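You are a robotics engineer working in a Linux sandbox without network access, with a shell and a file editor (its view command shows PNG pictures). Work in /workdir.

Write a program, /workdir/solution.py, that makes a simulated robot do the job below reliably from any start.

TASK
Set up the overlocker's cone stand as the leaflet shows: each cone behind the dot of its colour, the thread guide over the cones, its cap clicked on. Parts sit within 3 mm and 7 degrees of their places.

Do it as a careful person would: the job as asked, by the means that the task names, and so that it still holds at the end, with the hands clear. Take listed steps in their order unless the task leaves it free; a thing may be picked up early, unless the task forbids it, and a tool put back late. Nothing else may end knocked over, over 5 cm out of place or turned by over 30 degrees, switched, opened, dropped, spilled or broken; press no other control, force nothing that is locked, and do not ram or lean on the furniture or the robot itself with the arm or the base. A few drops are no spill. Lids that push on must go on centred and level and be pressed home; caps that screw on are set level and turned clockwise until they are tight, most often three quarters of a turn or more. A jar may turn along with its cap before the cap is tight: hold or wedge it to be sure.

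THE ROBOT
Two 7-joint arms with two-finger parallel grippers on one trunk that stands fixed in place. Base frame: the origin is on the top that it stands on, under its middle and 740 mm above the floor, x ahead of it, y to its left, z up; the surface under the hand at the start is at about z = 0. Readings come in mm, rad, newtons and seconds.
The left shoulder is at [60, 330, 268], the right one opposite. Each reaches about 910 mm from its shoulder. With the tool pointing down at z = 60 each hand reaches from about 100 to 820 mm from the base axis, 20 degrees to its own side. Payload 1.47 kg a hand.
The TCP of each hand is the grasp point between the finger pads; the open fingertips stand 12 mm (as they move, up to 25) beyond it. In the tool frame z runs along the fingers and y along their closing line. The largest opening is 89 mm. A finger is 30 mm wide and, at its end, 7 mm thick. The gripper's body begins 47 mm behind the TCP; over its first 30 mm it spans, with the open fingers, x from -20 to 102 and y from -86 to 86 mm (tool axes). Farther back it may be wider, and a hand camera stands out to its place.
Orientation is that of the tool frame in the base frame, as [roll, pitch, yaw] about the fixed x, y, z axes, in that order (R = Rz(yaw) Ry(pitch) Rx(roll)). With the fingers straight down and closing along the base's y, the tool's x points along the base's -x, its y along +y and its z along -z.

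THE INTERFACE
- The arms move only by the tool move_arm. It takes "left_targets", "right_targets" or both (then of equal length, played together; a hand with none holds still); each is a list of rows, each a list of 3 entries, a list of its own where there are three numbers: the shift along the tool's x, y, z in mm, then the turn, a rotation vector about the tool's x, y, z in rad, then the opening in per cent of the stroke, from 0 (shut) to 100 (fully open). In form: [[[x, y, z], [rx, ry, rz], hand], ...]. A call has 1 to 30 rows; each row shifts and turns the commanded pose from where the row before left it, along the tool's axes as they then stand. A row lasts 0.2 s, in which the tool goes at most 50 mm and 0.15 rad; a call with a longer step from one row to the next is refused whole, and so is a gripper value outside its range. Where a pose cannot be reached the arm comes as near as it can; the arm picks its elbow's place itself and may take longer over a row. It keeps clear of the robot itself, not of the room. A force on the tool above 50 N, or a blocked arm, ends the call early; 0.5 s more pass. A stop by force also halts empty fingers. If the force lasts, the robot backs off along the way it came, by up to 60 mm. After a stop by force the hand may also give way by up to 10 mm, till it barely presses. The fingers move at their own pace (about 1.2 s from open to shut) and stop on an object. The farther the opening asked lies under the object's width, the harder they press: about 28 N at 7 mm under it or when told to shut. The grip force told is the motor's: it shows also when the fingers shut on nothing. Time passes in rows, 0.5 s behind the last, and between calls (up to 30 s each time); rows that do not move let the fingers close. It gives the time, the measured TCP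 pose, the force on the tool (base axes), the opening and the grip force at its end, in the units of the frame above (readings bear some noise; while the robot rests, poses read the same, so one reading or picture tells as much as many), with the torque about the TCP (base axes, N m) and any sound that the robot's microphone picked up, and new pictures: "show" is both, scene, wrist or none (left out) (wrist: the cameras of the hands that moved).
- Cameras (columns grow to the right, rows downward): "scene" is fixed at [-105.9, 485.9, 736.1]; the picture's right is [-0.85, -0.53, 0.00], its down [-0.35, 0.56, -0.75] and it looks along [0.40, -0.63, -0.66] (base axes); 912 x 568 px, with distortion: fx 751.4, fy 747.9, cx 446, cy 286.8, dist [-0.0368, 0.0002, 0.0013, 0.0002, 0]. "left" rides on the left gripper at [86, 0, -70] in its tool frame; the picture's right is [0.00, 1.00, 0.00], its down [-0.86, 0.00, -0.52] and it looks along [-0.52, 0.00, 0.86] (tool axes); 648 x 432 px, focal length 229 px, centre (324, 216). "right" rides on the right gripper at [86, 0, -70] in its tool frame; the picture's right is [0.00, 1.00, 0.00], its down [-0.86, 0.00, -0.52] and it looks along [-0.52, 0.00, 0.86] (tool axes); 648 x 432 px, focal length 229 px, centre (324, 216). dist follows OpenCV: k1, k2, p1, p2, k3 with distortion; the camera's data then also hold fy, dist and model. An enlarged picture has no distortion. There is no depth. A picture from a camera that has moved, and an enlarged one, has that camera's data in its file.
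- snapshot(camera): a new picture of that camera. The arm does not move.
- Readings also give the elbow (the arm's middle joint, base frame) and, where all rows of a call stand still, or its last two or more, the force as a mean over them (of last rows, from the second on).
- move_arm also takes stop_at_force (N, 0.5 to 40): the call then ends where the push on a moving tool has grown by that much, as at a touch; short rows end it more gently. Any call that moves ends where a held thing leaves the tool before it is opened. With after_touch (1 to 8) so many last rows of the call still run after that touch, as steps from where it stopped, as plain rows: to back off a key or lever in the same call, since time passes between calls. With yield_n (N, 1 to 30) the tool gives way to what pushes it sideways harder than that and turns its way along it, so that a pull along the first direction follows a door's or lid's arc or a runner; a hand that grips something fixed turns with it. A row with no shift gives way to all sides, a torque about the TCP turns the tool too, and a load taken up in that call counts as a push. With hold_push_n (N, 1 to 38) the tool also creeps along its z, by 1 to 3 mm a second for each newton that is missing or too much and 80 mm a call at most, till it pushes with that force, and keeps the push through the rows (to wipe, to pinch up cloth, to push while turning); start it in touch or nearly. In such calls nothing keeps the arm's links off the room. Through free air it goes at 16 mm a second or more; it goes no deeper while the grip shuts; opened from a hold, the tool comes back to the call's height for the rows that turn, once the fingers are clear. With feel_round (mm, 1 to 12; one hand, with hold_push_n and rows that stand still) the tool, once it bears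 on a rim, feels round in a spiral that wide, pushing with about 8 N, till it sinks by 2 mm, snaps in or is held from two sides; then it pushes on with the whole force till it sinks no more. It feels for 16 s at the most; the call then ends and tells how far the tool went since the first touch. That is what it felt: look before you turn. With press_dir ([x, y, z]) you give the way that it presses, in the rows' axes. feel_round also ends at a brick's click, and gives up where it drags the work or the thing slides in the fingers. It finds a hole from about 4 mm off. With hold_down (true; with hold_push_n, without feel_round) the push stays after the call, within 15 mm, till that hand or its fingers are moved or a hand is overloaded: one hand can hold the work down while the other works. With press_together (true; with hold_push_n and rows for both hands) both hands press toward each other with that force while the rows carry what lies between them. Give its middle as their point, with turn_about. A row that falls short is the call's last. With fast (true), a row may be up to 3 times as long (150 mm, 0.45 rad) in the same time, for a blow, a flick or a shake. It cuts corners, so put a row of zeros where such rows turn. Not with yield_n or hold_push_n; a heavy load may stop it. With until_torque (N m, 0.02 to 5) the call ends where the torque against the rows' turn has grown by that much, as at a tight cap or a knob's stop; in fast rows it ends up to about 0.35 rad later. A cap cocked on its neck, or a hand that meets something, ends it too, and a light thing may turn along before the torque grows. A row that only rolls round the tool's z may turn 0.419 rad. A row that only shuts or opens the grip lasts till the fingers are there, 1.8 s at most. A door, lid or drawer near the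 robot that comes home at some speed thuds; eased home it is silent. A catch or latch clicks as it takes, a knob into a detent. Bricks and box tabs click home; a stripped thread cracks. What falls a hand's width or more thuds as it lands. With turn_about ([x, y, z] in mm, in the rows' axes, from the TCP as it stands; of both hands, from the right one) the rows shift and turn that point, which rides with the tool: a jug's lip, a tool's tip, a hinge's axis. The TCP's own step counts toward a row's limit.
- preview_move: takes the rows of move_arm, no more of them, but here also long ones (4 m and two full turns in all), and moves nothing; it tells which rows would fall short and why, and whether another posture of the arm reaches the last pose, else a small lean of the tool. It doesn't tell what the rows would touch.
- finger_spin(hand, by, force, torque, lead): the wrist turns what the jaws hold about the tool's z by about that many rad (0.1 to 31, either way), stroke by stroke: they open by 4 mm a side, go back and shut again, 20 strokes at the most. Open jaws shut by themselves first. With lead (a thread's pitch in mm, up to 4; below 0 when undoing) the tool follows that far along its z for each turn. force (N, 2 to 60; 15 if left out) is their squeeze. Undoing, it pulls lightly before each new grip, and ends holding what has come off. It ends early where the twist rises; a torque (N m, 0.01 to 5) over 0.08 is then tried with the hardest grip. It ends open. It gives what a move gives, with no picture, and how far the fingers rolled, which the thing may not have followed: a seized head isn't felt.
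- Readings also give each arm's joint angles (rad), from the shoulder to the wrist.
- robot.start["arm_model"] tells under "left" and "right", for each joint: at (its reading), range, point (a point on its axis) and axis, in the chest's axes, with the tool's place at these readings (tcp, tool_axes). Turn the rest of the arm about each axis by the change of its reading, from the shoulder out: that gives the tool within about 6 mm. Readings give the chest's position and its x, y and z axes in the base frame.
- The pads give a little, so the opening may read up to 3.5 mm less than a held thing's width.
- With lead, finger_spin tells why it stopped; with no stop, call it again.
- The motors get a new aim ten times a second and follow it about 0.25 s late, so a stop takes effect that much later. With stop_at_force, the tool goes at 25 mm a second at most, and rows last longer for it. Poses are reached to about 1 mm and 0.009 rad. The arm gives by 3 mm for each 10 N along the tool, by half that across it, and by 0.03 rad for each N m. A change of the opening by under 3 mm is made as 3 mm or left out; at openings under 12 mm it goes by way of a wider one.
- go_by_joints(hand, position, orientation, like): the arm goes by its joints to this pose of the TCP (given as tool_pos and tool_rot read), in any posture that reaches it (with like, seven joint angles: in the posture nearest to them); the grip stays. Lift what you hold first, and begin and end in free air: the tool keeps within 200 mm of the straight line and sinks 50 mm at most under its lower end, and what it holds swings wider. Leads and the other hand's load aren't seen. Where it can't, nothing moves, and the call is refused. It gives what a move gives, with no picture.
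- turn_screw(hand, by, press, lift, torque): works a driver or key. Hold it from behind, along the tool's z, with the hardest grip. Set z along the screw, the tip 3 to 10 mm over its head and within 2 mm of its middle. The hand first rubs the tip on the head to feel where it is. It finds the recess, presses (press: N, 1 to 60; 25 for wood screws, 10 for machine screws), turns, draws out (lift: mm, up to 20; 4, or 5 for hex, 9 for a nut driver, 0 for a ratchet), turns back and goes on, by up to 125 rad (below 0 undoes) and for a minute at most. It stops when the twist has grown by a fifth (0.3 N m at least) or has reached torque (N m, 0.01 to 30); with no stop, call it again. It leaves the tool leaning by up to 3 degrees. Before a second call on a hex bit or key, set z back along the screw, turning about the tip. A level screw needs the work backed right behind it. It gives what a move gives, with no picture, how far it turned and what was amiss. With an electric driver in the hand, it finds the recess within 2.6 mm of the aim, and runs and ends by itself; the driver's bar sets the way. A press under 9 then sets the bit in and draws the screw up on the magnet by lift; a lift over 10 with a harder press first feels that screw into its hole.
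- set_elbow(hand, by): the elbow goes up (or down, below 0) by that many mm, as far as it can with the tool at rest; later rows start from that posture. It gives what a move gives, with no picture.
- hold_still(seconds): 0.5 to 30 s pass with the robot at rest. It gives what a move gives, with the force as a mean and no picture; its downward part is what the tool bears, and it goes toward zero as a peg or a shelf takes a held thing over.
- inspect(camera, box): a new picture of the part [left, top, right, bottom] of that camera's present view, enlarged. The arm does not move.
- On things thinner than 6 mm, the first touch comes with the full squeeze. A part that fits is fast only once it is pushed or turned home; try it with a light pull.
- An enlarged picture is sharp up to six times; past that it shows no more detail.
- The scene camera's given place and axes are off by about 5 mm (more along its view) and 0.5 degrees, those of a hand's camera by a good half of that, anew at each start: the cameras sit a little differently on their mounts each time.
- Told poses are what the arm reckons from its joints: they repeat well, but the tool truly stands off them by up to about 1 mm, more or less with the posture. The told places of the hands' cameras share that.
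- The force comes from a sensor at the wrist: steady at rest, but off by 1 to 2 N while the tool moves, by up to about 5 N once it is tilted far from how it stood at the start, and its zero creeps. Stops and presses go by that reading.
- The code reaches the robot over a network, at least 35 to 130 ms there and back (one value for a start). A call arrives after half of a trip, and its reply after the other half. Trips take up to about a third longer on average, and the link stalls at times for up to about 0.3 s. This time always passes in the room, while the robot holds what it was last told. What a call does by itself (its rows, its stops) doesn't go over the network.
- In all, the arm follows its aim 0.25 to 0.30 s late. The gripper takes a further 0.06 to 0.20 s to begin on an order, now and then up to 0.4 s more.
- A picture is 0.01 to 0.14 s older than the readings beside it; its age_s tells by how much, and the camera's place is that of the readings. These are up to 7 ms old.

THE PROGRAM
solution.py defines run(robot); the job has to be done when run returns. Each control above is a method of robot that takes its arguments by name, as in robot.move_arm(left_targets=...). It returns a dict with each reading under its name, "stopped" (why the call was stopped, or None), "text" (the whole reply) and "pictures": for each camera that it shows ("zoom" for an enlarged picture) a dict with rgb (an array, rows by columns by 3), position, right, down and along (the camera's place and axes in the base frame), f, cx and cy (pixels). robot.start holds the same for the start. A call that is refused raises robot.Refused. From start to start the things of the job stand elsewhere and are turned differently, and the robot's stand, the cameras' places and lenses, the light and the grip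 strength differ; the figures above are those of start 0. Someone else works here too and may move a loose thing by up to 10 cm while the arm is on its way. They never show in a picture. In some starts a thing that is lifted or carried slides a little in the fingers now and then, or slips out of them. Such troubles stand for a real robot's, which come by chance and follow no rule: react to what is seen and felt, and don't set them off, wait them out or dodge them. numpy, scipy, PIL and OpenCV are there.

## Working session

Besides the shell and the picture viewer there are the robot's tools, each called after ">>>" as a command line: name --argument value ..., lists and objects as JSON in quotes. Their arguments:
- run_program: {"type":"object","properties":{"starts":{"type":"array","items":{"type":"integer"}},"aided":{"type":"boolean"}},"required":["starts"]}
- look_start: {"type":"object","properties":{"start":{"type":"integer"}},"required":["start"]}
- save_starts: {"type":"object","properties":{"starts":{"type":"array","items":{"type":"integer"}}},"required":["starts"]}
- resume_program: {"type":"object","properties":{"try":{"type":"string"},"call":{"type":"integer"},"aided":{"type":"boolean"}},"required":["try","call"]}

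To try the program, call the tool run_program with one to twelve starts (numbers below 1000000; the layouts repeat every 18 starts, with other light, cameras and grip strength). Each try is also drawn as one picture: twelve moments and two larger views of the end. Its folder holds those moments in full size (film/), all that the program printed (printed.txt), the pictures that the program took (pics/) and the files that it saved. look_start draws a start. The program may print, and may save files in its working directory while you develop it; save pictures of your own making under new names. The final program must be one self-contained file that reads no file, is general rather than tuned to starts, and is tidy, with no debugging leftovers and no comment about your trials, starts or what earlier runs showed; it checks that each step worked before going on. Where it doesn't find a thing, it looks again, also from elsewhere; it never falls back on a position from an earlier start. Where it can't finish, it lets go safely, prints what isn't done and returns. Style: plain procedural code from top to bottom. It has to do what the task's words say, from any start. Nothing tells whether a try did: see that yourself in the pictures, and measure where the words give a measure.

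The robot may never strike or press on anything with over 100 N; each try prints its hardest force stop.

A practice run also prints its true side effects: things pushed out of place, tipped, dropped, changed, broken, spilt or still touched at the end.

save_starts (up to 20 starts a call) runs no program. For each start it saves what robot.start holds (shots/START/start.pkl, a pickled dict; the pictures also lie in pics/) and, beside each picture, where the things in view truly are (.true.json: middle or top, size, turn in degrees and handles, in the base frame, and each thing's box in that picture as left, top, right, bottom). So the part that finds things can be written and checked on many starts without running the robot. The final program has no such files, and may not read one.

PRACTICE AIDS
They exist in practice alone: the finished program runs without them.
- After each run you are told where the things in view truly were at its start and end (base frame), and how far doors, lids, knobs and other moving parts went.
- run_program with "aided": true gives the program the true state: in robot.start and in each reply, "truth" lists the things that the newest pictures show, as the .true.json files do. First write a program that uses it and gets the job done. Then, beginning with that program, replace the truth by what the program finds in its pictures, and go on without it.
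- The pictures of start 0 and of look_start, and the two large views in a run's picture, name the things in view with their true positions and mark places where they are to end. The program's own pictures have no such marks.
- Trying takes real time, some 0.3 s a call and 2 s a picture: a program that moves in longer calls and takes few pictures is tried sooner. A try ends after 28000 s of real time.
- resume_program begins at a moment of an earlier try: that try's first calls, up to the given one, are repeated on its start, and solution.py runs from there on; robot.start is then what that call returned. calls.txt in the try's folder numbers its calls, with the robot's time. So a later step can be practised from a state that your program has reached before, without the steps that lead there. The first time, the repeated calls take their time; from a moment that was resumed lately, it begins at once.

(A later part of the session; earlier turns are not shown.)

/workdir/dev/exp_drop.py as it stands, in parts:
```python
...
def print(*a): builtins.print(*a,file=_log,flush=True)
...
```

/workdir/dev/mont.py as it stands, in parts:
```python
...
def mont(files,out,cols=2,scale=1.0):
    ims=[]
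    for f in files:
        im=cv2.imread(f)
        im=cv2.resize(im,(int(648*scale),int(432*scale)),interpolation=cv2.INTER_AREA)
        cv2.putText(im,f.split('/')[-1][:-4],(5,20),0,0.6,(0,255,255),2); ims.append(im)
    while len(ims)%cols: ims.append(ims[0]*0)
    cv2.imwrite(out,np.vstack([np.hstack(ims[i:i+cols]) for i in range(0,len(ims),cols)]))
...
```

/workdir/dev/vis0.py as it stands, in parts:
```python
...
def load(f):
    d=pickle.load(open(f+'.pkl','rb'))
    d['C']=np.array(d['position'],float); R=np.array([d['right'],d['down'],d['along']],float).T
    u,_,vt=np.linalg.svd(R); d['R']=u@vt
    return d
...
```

```bash
cd /workdir; for d in runs/020*; do echo "## $d"; grep -v '^   #\|^ take\|^new\|REFUSED' $d/log.txt | sed -E 's/\.0//g; s/ +/ /g' | cut -c1-260; done
```

```text
## runs/020_start3
no truth in zoom thin mast
DROP thin mast from [ 357. -355. 345.9] stop [ 357.2 -195.5 345.6] []
no truth in zoom thick mast
DROP thick mast from [407. -35. 391.] stop [ 263.8 -107.4 391.8] []
no truth in zoom guide
DROP guide from [ 437. -200. 231.9] stop [ 283.4 -245.1 231.5] []
skip cap
DROP pin from [232. 17. 285.8] stop [ 246.5 -182.7 285.3] [([232, 69, 59], 0, -90, [9, 109]), ([243, -188, 35], 90, 1, [31, 39])]
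holder the fingers met something on the way down
DROP cone from [322. 145. 304.] stop [288.7 -11.3 303.9] [([422, 45, 65], 0, -90, [9, 121]), ([275, 70, 44], 81, -47, [-5, 93]), ([422, 145, 65], 0, -90, [9, 121]), ([322, 45, 65], 0, -90, [9, 121])]
DROP pin from [232. 121. 285.8] stop [ 251.3 -158.2 284.9] [([229, -130, 35], 90, -2, [31, 40]), ([232, 69, 59], 0, -90, [9, 109]), ([238, -188, 35], 90, 1, [30, 40])]
DROP felt from [ 332. -503. 230.] stop [ 280.2 -269. 229.3] [([253, -477, 14], 0, -4, [9, 19]), ([325, -350, 28], 146, -70, [4, 52])]
DROP holder from [ 400. -528. 242.9] stop [ 310.8 -395.1 243.9] [([326, -431, 28], 0, -76, [9, 47]), ([273, -590, 28], 0, -89, [9, 47]), ([404, -428, 28], 0, 45, [9, 47]), ([363, -471, 28], 0, -65, [9, 47])]
DROP cone from [322. 45. 304.] stop [268.5 -63.2 303.6] [([422, 45, 65], 0, -90, [9, 121]), ([280, 59, 34], 96, -12, [-12, 79]), ([422, 145, 65], 0, -90, [9, 121]), ([357, -34, 34], 96, -147, [-3, 71])]
DROP pin from [232. 69. 285.8] stop [ 248.3 -131. 285.4] [([229, -130, 35], 90, -2, [31, 40]), ([255, -120, 35], 90, -170, [30, 40]), ([238, -188, 35], 90, 1, [30, 40])]
DROP holder from [ 273. -590. 242.9] stop [ 261.2 -389.8 243.4] [([326, -431, 28], 0, -76, [9, 47]), ([279, -397, 28], 180, 70, [9, 47]), ([404, -428, 28], 0, 45, [9, 47]), ([363, -471, 28], 0, -65, [9, 47])]
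## runs/020_start38
no truth in zoom thin mast
DROP thin mast from [ 357. -205. 345.9] stop [327.9 -47.9 345.3] []
DROP thick mast from [407. 115. 391.] stop [335.8 -29.2 391.4] [([316, 14, 35], 84, -180, [18, 53])]
no truth in zoom guide
DROP guide from [437. -50. 231.9] stop [283. -94.9 232.4] []
skip cap
DROP pin from [232. 167. 285.8] stop [259.9 -30.8 285.7] [([232, 219, 59], 0, -90, [9, 109]), ([35, -12, 4], 90, 0, [-1, 9])]
DROP holder from [ 347. -450. 242.9] stop [ 283.1 -137. 243.5] [([336, -277, 28], 0, -92, [9, 47]), ([324, -224, 28], 180, -76, [9, 47]), ([401, -283, 28], 0, -123, [9, 47]), ([468, -299, 28], 0, 89, [9, 47])]
MOVED holder [ 332. -265. 9.] [ 336. -277. 9.]
DROP cone from [322. 195. 304.] stop [268.1 87. 304.3] [([422, 195, 65], 0, -90, [9, 121]), ([307, 289, 65], 0, -173, [9, 121]), ([422, 295, 65], 0, -90, [9, 121]), ([313, 173, 65], 0, -92, [9, 121])]
pin the right arm cannot go there
DROP felt from [ 332. -353. 230.] stop [ 266. -121.4 229.9] [([201, -264, 14], 0, -123, [9, 19]), ([286, -192, 36], 0, -93, [31, 41])]
DROP holder from [ 401. -283. 242.9] stop [293.6 -24.4 243.1] [([336, -277, 28], 0, -92, [9, 47]), ([324, -224, 28], 180, -76, [9, 47]), ([325, -98, 28], 0, -134, [9, 47])]
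DROP cone from [422. 295. 304.] stop [326.9 31.4 303.7] [([422, 195, 65], 0, -90, [9, 121]), ([307, 289, 65], 0, -173, [9, 121]), ([357, 104, 65], 0, -90, [9, 121]), ([313, 173, 65], 0, -92, [9, 121])]
DROP pin from [232. 219. 285.8] stop [245.4 59.5 284.9] [([232, 271, 59], 0, -90, [9, 109]), ([211, 19, 35], 90, -6, [31, 39]), ([35, -12, 4], 90, 0, [-1, 9])]
DROP holder from [ 468. -299. 242.9] stop [327. -56.5 243. ] [([336, -277, 28], 0, -92, [9, 47]), ([324, -224, 28], 180, -76, [9, 47]), ([314, -90, 28], 0, -128, [9, 47]), ([492, -30, 18], 97, 97, [-13, 50])]
MOVED holder [325. -98. 9.] [314. -90. 9.]
## runs/020_start44
no truth in zoom thin mast
DROP thin mast from [ 357. -355. 345.9] stop [ 296.7 -121.8 345.5] []
no truth in zoom thick mast
DROP thick mast from [407. -35. 391.] stop [ 264.4 -108. 391.5] []
no truth in zoom guide
DROP guide from [ 437. -200. 231.9] stop [ 321.7 -233.6 231.4] []
skip cap
DROP pin from [232. 17. 285.8] stop [ 254.3 -141.7 285.8] [([232, 69, 59], 0, -90, [9, 109]), ([256, -124, 35], 90, -168, [30, 40])]
DROP holder from [ 348. -584. 242.9] stop [ 288.6 -310.4 243. ] [([332, -415, 28], 0, -90, [9, 47]), ([302, -372, 28], 0, 105, [9, 47]), ([417, -378, 28], 0, -60, [9, 47])]
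cone the fingers did not close on it
MOVED cone [315. 154. 9.] [285. 193. 9.]
DROP pin from [232. 69. 285.8] stop [ 249.8 -210.3 285.6] [([234, -193, 35], 90, -3, [30, 41]), ([256, -124, 35], 90, -168, [30, 40])]
DROP felt from [ 15. -567. 230.] stop [ 103.6 -446.4 229.8] [([212, -398, 14], 0, 101, [9, 19]), ([210, -503, 14], 0, -120, [9, 19]), ([151, -574, 250], 0, 83, [245, 255]), ([327, -489, 14], 0, 48, [9, 19]), ([151, -574, 250], 0, -94, [244, 255])]
holder the right arm cannot go there
DROP cone from [322. 45. 304.] stop [ 265.6 -270. 304.3] [([78, -232, 25], 96, -98, [-20, 70])]
DROP pin from [232. 121. 285.8] stop [246.4 1.2 285.2] [([232, 173, 59], 0, -90, [9, 109]), ([234, 31, 35], 90, 151, [31, 39]), ([227, -193, 35], 90, 177, [30, 41]), ([256, -124, 35], 90, -168, [30, 40])]
DROP holder from [ 553.9 -519. 242.9] stop [ 282.2 -123.4 242.4] [([302, -372, 28], 0, 105, [9, 47]), ([135, -52, 19], 0, 165, [0, 38])]
## runs/020_start47
no truth in zoom thin mast
DROP thin mast from [357. -55. 345.9] stop [321.3 140.9 346.2] []
no truth in zoom thick mast
DROP thick mast from [407. 265. 391.] stop [333.1 171.3 391.5] []
no truth in zoom guide
DROP guide from [437. 100. 231.9] stop [287. -31.9 231.9] []
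skip cap
DROP pin from [232. 317. 285.8] stop [249.4 77.5 286. ] [([241, 101, 35], 90, 178, [31, 39])]
DROP holder from [ 420. -134. 242.9] stop [266.2 50.5 242.4] [([316, -105, 28], 0, 67, [9, 47]), ([311, -67, 32], 156, -61, [2, 61])]
MOVED holder [ 308. -104. 9.] [ 316. -105. 9.]
DROP cone from [433. 344. 304.] stop [250.6 131.1 304. ] [([494, 164, 25], 96, 175, [-21, 71]), ([322, 345, 65], 0, -90, [9, 121])]
DROP pin from [232. 369. 285.8] stop [258.2 130. 285.7] [([103, 193, 4], 90, 0, [-1, 10]), ([235, 101, 35], 90, -2, [30, 40])]
DROP felt from [ 144. -100. 230.] stop [247.3 117.4 230.2] [([142, 40, 5], 180, 154, [0, 10])]
DROP holder from [ 469. -288. 242.9] stop [262.8 53.6 243. ] [([316, -105, 28], 0, 67, [9, 47]), ([388, -29, 27], 97, 22, [2, 53]), ([316, -68, 32], 145, -64, [-1, 65])]
DROP cone from [322. 345. 304.] stop [250.6 116.6 304.9] [([494, 164, 25], 96, 175, [-21, 71]), ([253, 101, 56], 96, 2, [13, 99])]
DROP pin from [232. 473. 285.8] stop [243.9 273.7 285.9] [([241, 292, 35], 90, -179, [31, 40]), ([232, 421, 59], 0, -90, [9, 109]), ([103, 193, 4], 90, 0, [-1, 10]), ([228, 101, 35], 90, 2, [30, 41])]
DROP holder from [ 393. -275. 242.9] stop [293.3 28.2 243. ] [([319, -109, 28], 0, 63, [9, 47]), ([388, -29, 27], 97, 22, [2, 53]), ([317, -70, 32], 146, -58, [0, 64]), ([492, 20, 19], 97, -9, [-7, 45])]
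MOVED holder [ 317. -105. 9.] [ 319. -109. 9.]
```

```bash
cd /workdir; python3 - <<'E'
import pickle,sys
sys.path.insert(0,'dev'); from mont import mont
fs=[]
for s,want in ((3,('thin mast','pin','guide')),(47,('thin mast','pin','holder')),(38,('thin mast','thick mast','pin'))):
    R=pickle.load(open(f'runs/020_start{s}/rec.pkl','rb'))
    for w in want:
        i=[i for i,r in enumerate(R) if r['tag']=='drop' and r['kind']==w]; i=i[-1] if w!='pin' or s!=38 else i[-2]
        fs.append(f'runs/020_start{s}/p{i:03d}.png')
mont(fs,'tmp/m.png',3,0.85)
E
```

```text
(no output)
```

View /workdir/tmp/m.png

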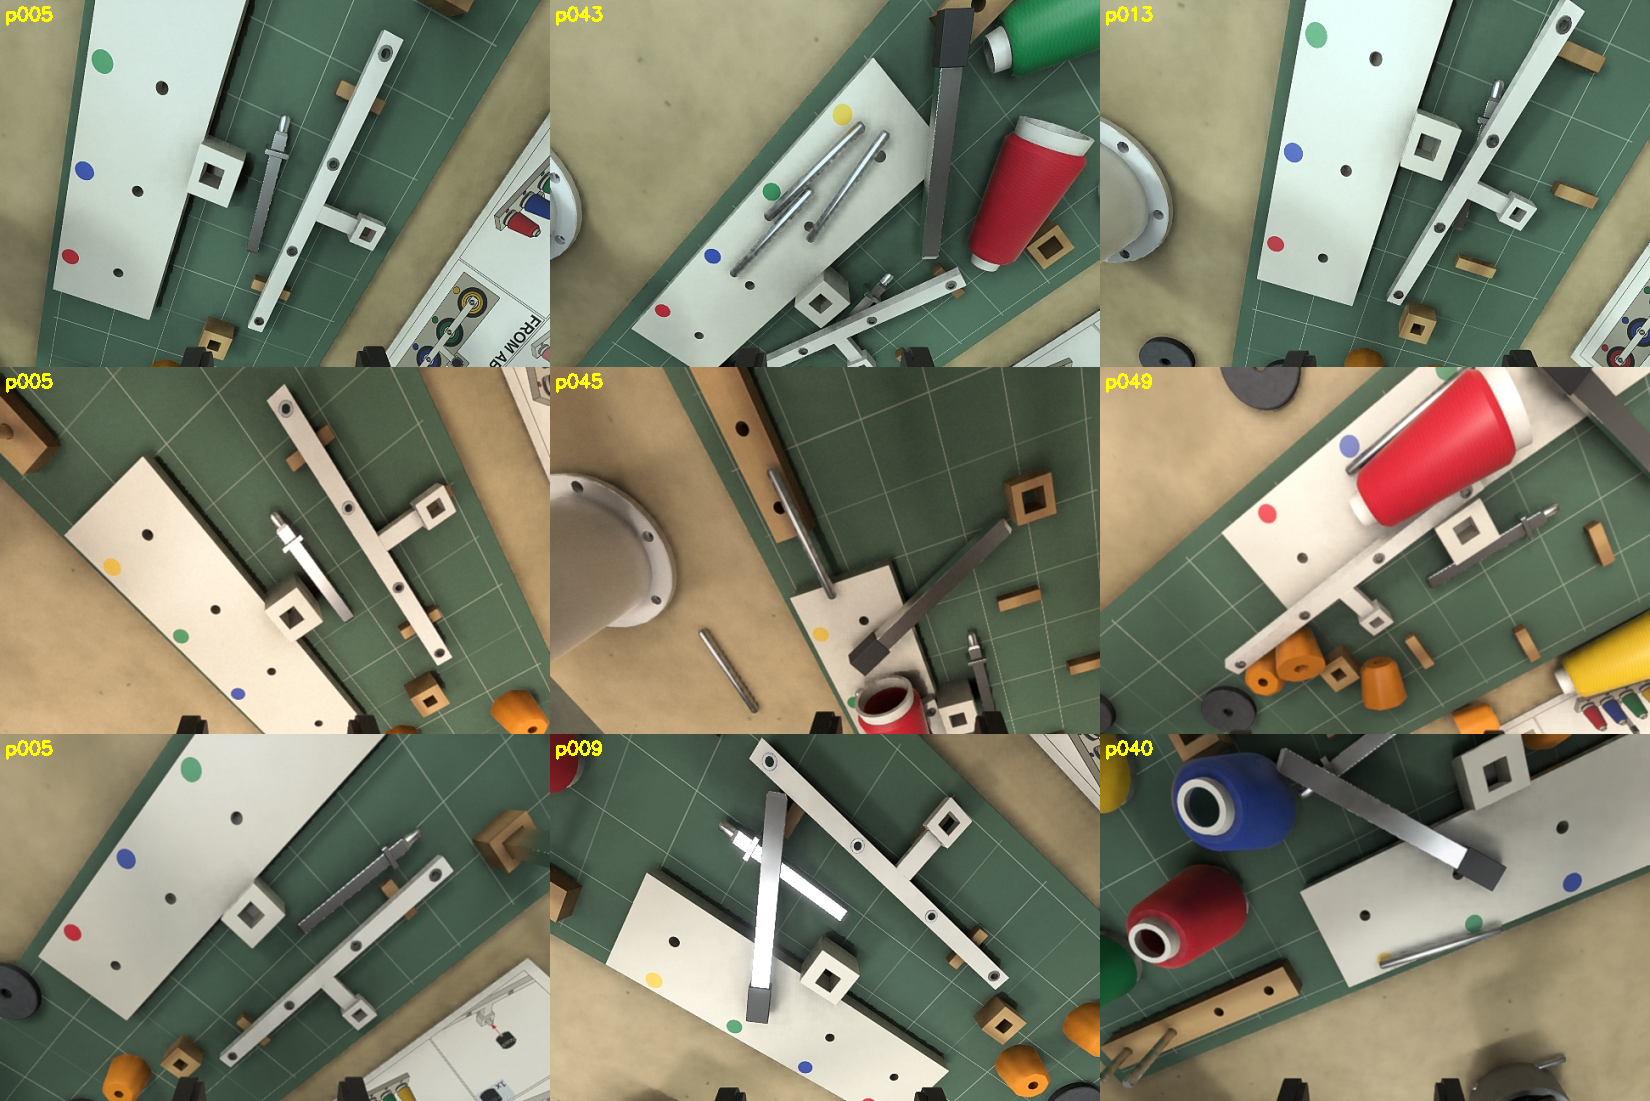

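```bash
cd /workdir
cat > tmp/col.py <<'E'
import pickle,cv2,numpy as np,glob,json
np.set_printoptions(precision=2,suppress=True,linewidth=220)
print({(c,tuple(sorted(p)),round(p['f'],1)) for i in range(18) for c,p in pickle.load(open(f'shots/{i}/start.pkl','rb'))['pictures'].items() if c!='scene'})
def pr(p,X):
    d=np.array(X,float)-p['position']; z=d@p['along']; return np.c_[d@p['right'],d@p['down']]*p['f']/z[:,None]+[p['cx']-.5,p['cy']-.5]
ALL={}
for d in sorted(glob.glob('runs/014*')+glob.glob('runs/018*')):
    R=pickle.load(open(d+'/rec.pkl','rb')); T=[t for r in R[:15] for t in r['truth']]
    pins=[t['centre'] for t in T if t['name']=='spool pin']; x=pins[0][0]; y0=min(p[1] for p in pins)-17
    P={'plate':[[x+5,y0-200+v,31] for v in(-130,-76,0,76,130)],'mat':[[x+v,y0+w,9] for v,w in((90,-300),(130,-100),(60,0),(200,-80),(90,-90))],'table':[[x-70,y0+w,0] for w in(-200,-100,0)]+[[x+260,y0+100,0]],'rack':[[x,y0+w,30] for w in(43,95,147)]}
    for k,c in enumerate(('red','blue','green','yellow')): P['dot '+c]=[[x-15,y0-314+76*k,31]]
    for t in T:
        c=np.array(t['centre'])
        if t['name']=='felt cushion': c=c+[14,0,5]
        if t['name'] not in('spool pin','thread guide','thin mast'): P.setdefault(t['name'],[]).append(c+[0,0,66*(t['name']=='thick mast')])
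    for hand in('left','right'):
        S={}; est=[]
        for i,r in enumerate(R[:29]):
            if r['hand']!=hand or r['tag'] not in('survey','cal'): continue
            im=cv2.imread(f'{d}/p{i:03d}.png')[...,::-1].astype(float)+4; px=im[:238].reshape(-1,3); px=px[px.max(1)<254]; m=px.min(1); est.append(np.median(px[m>np.percentile(m,97)],0))
            for k,X in P.items():
                uv=pr(r['pic'],np.unique(X,axis=0)).round().astype(int); ok=(uv[:,0]>0)&(uv[:,0]<647)&(uv[:,1]>0)&(uv[:,1]<238)
                if ok.any(): S.setdefault(k,[]).append(np.median(im[uv[ok,1],uv[ok,0]],0))
        ch=lambda c:np.log(np.c_[c[:,0]/c[:,1],c[:,2]/c[:,1],c[:,1]])
        w=ch(np.array(S['plate'])); e=ch(np.array(est)); wm=np.median(w,0)
        if d[-2:] in('18','22','23','24','25','27'): print(d[-7:],hand[0],'plate',wm[:2],'G %.0f'%np.exp(wm[2]),'sd',1.5*np.median(abs(w-wm),0),'est-plate',np.median(e,0)-wm)
        for k,v in S.items(): ALL.setdefault(k,[]).append(ch(np.array(v))-wm)
for k,v in ALL.items():
    v=np.vstack(v); print('%-22s'%k,len(v),np.percentile(v,15,0),np.percentile(v,50,0),np.percentile(v,85,0))
E
python3 tmp/col.py
```

```text
{('left', ('age_s', 'along', 'cx', 'cy', 'down', 'f', 'position', 'rgb', 'right'), 228.8), ('right', ('age_s', 'along', 'cx', 'cy', 'down', 'f', 'position', 'rgb', 'right'), 228.8)}
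start18 l plate [ 0.02 -0.09] G 171 sd [0.   0.01 0.06] est-plate [-0.01  0.02  0.08]
start18 r plate [-0.01 -0.07] G 199 sd [0.   0.01 0.08] est-plate [-0.    0.01  0.07]
start22 l plate [ 0.   -0.03] G 205 sd [0.   0.02 0.03] est-plate [-0.    0.01  0.04]
start22 r plate [ 0.07 -0.07] G 217 sd [0.   0.01 0.07] est-plate [-0.01  0.01  0.03]
start23 l plate [ 0.04 -0.12] G 222 sd [0.01 0.01 0.04] est-plate [-0.01  0.02 -0.  ]
start23 r plate [-0.02 -0.12] G 222 sd [0.01 0.   0.1 ] est-plate [-0.01  0.03  0.09]
start24 l plate [ 0.06 -0.12] G 215 sd [0.01 0.   0.05] est-plate [-0.01  0.01  0.06]
start24 r plate [ 0.07 -0.1 ] G 220 sd [0.01 0.01 0.05] est-plate [-0.    0.01  0.06]
start25 l plate [ 0.03 -0.08] G 242 sd [0.   0.   0.05] est-plate [ 0.    0.01 -0.  ]
start25 r plate [ 0.01 -0.06] G 192 sd [0.   0.   0.03] est-plate [-0.01  0.02  0.09]
start27 l plate [ 0.04 -0.13] G 249 sd [0.05 0.01 0.05] est-plate [ 0.04 -0.   -0.1 ]
start27 r plate [ 0.05 -0.1 ] G 197 sd [0.01 0.01 0.04] est-plate [-0.01  0.02  0.08]
plate                  192 [-0.01 -0.01 -0.06] [0. 0. 0.] [0.01 0.01 0.06]
mat                    214 [-0.26 -0.14 -1.  ] [-0.24 -0.12 -0.81] [-0.21 -0.1  -0.67]
table                  213 [ 0.07 -0.2  -0.37] [ 0.08 -0.18 -0.29] [ 0.11 -0.16 -0.22]
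rack                   107 [ 0.16 -0.3  -0.57] [ 0.17 -0.28 -0.34] [ 0.2  -0.25 -0.23]
dot red                106 [ 0.67  0.06 -1.59] [ 1.01  0.17 -1.11] [ 1.42  0.3  -0.68]
dot blue               167 [-0.32  0.47 -1.  ] [-0.2   0.61 -0.76] [-0.11  0.77 -0.49]
dot green              186 [-0.86 -0.37 -0.44] [-0.59 -0.26 -0.34] [-0.43 -0.2  -0.25]
dot yellow             178 [ 0.05 -0.89 -0.11] [ 0.12 -0.7  -0.02] [ 0.16 -0.49  0.04]
yellow overlock cone   87 [ 0.16 -1.46 -0.8 ] [ 0.18 -1.32 -0.47] [ 0.2  -1.1  -0.26]
green overlock cone    58 [-1.24 -0.49 -1.24] [-1.06 -0.46 -0.97] [-0.9  -0.44 -0.67]
blue overlock cone     48 [-0.45  0.69 -1.63] [-0.38  0.81 -1.39] [-0.26  0.86 -1.24]
red overlock cone      90 [ 1.17  0.12 -2.05] [ 1.32  0.21 -1.86] [ 1.41  0.28 -1.59]
felt cushion           109 [-0.05  0.06 -1.26] [-0.03  0.09 -1.08] [ 0.    0.11 -0.93]
cone holder            88 [ 0.38 -1.03 -0.74] [ 0.46 -0.94 -0.56] [ 0.49 -0.6  -0.35]
thick mast             7 [-0.02 -0.07 -3.35] [-0.01 -0.03 -1.85] [ 0.05  0.06 -1.66]
```

```bash
cd /workdir && ls && cat build.sh && wc -l src/* && cat src/a_parts.py
```

```text
__pycache__
build.sh
dev
pics
runs
shots
solution.py
src
start0
tmp
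#!/bin/bash
cd /workdir/src
case $1 in
 stub) cat a_parts.py b_motion.py c_stub.py d_plan.py e_job.py z_dev.py > ../solution.py;;
 dev) cat a_parts.py b_motion.py c_vision.py d_plan.py e_job.py z_dev.py z_rec.py > ../solution.py;;
 final) cat a_parts.py b_motion.py c_vision.py d_plan.py e_job.py > ../solution.py;;
esac
python3 -m py_compile ../solution.py && wc -l ../solution.py
  168 src/a_parts.py
  209 src/b_motion.py
   84 src/c_stub.py
  138 src/d_plan.py
  231 src/e_job.py
   32 src/z_dev.py
  862 total
"""Sets up the overlocker's cone stand in the order of its leaflet.

Every part goes through the same round: find it with a hand camera, measure it from close by,
take it, measure it in the fingers, measure its seat, ease it in by feel, and look at the result.
Lengths are in mm and angles in rad. A pose is a 4 x 4 matrix in the base frame; a part's own
frame has its origin in the middle of its foot and z along its axis.
"""
from types import SimpleNamespace

import cv2
import numpy as np
from scipy.optimize import least_squares
from scipy.spatial.transform import Rotation


class Mishap(Exception):
    """A move or a check went wrong; the step is taken up again from a fresh look."""


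# ---------------------------------------------------------------- poses

def shift(x=0.0, y=0.0, z=0.0):
    pose = np.eye(4)
    pose[:3, 3] = x, y, z
    return pose


def turn(x=0.0, y=0.0, z=0.0):
    pose = np.eye(4)
    pose[:3, :3] = cv2.Rodrigues(np.array([x, y, z], float))[0]
    return pose


def inverse(pose):
    return np.linalg.inv(pose)


def moved(pose, points):
    return np.asarray(points, float) @ pose[:3, :3].T + pose[:3, 3]


def unit(vector):
    return vector / (np.linalg.norm(vector, axis=-1, keepdims=True) + 1e-9)


def wrapped(angle):
    return (angle + np.pi) % (2 * np.pi) - np.pi


def apart(one, other):
    """The level distance between two poses."""
    return np.linalg.norm(one[:2, 3] - other[:2, 3])


def lean(pose):
    return np.arccos(np.clip(pose[2, 2], -1, 1))


def heading(pose):
    return np.arctan2(-pose[0, 1], pose[1, 1])


# ---------------------------------------------------------------- the parts

def disc(radius, z, x=0.0, y=0.0):
    angles = np.linspace(0, 2 * np.pi, 40, endpoint=False)
    return np.c_[x + radius * np.cos(angles), y + radius * np.sin(angles), np.full(40, z)]


def oblong(length, width, z, x=0.0, y=0.0):
    corners = np.array([[1, 1], [-1, 1], [-1, -1], [1, -1]]) * [length / 2, width / 2] + [x, y]
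    return np.c_[corners, np.full(4, z)]


def turned(*profile):
    """A convex round body from (radius, height) pairs."""
    return [disc(radius, z) for radius, z in profile]


def block(length, width, bottom, top, x=0.0, y=0.0):
    return [oblong(length, width, bottom, x, y), oblong(length, width, top, x, y)]


MAT = 9.0                                   # thickness of the cutting mat
PLATE = 22.0                                # thickness of the stand's base plate
SLOTS = (-114.0, -38.0, 38.0, 114.0)        # the pins' places along the plate
DOT = -40.0                                 # from a pin to its coloured dot
SOCKET = 50.0                               # from the row of pins to the mast
RACK = (-78.0, -26.0, 26.0, 78.0)           # the pins' places along their rack
COLOURS = ('red', 'blue', 'green', 'yellow')

# Each shape is a list of convex bodies from the bottom up, each with the edges on its top face.
SHAPES = {
    'plate': [(block(90, 304, 0, PLATE, -9),
               [disc(4.3, PLATE, 0, y) for y in SLOTS] + [disc(7, PLATE, DOT, y) for y in SLOTS]),
              (block(35, 35, 0, 40, SOCKET), [oblong(35, 35, 40, SOCKET), oblong(14.6, 14.6, 40, SOCKET)])],
    'rack': [(block(28, 200, 0, 21), [oblong(28, 200, 21)])],
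    'block': [(block(28, 28, 0, 23), [oblong(28, 28, 23)])],
    'pin': [(turned((3, 0), (4, 1.5), (4, 98.5), (3, 100)), [disc(3, 100)])],
    'felt': [(turned((27, 0), (27, 10)), [disc(27, 10), disc(4.75, 10)])],
    'holder': [(turned((21, 0), (16.8, 33), (13, 38)), [disc(13, 38), disc(4.75, 38)])],
    'cone': [(turned((26.4, 0), (29, 15), (21.5, 98), (18.3, 104)), []),
             (turned((12, 104), (12, 112)), [disc(12, 112), disc(9, 112)])],
    'thick mast': [(block(14, 14, 0, 135), []),
                   (block(18, 18, 135, 165), [oblong(18, 18, 165), oblong(10.6, 10.6, 165)])],
    'thin mast': [(block(10, 10, 0, 85), []),
                  (block(18, 18, 85, 89), [oblong(18, 18, 89)]),
                  (block(10, 10, 89, 102), []),
                  (turned((4, 102), (4, 112), (2.65, 114)), [disc(2.65, 114)])],
    'guide': [(block(14, 248, 2, 10, -50), [oblong(14, 248, 10, -50)]),
              (block(32, 13, 2, 10, -27), []),
              (block(22, 22, 0, 14), [oblong(22, 22, 14), oblong(10.6, 10.6, 14)])],
    'cap': [(turned((12, 0), (12, 18), (10, 20)), [disc(10, 20)])],
}

# How a part is handled. height: its length; sides: in how many ways it fits (0 if it is round);
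# tips: where on it the fingertips go; width: what it measures there; wide and squeeze: the openings
# before and in the grip; depth: how far it slides from the mouth of its seat to the bottom;
# short: how far above the bottom it is let go; gap: from how high the seat shows past it.
HANDLING = {
    'pin': SimpleNamespace(height=100, sides=0, tips=56, width=8, wide=30, squeeze=0,
                           depth=18, short=0, gap=30),
    'felt': SimpleNamespace(height=10, sides=0, tips=2.5, width=50, wide=68, squeeze=49,
                            depth=82, short=14, gap=55),
    'holder': SimpleNamespace(height=38, sides=0, tips=14, width=38, wide=56, squeeze=0,
                              depth=72, short=0, gap=50),
    'cone': SimpleNamespace(height=112, sides=0, tips=76, width=46, wide=62, squeeze=0,
                            depth=72, short=0, gap=85),
    'thick mast': SimpleNamespace(height=165, sides=4, tips=137, width=18, wide=40, squeeze=0,
                                  depth=31.7, short=0, gap=60),
    'thin mast': SimpleNamespace(height=114, sides=4, tips=92, width=10, wide=32, squeeze=0,
                                 depth=27, short=0, gap=45),
    'guide': SimpleNamespace(height=14, sides=1, tips=2, width=22, wide=44, squeeze=0,
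                             depth=25, short=0, gap=45),
    'cap': SimpleNamespace(height=20, sides=0, tips=5, width=24, wide=42, squeeze=0,
                           depth=11, short=0, gap=35),
}
STANDS_ALONE = ('felt', 'holder', 'cone', 'cap')


def thing(kind, pose, colour=None):
    return SimpleNamespace(kind=kind, pose=pose, colour=colour)


def forget(job, item):
    job.things = [other for other in job.things if other is not item]


def along_edges(ring, spacing):
    """Points along a closed line, at most about `spacing` from each other."""
    ends = np.roll(ring, -1, axis=0)
    counts = np.ceil(np.linalg.norm(ends - ring, axis=1) / spacing).astype(int)
    return np.vstack([np.linspace(a, b, n, endpoint=False) for a, b, n in zip(ring, ends, counts)])


def skin(kind):
    """Points all over a shape's sides, for keeping clear of it."""
    points = []
    for rings, _ in SHAPES[kind]:
        for low, high in zip(rings, rings[1:]):
            for ring in np.linspace(low, high, 2 + int((high[0, 2] - low[0, 2]) / 12)):
                points.append(along_edges(ring, 8) if len(ring) == 4 else ring[::2])
    return np.vstack(points)


SKINS = {kind: skin(kind) for kind in SHAPES}
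```

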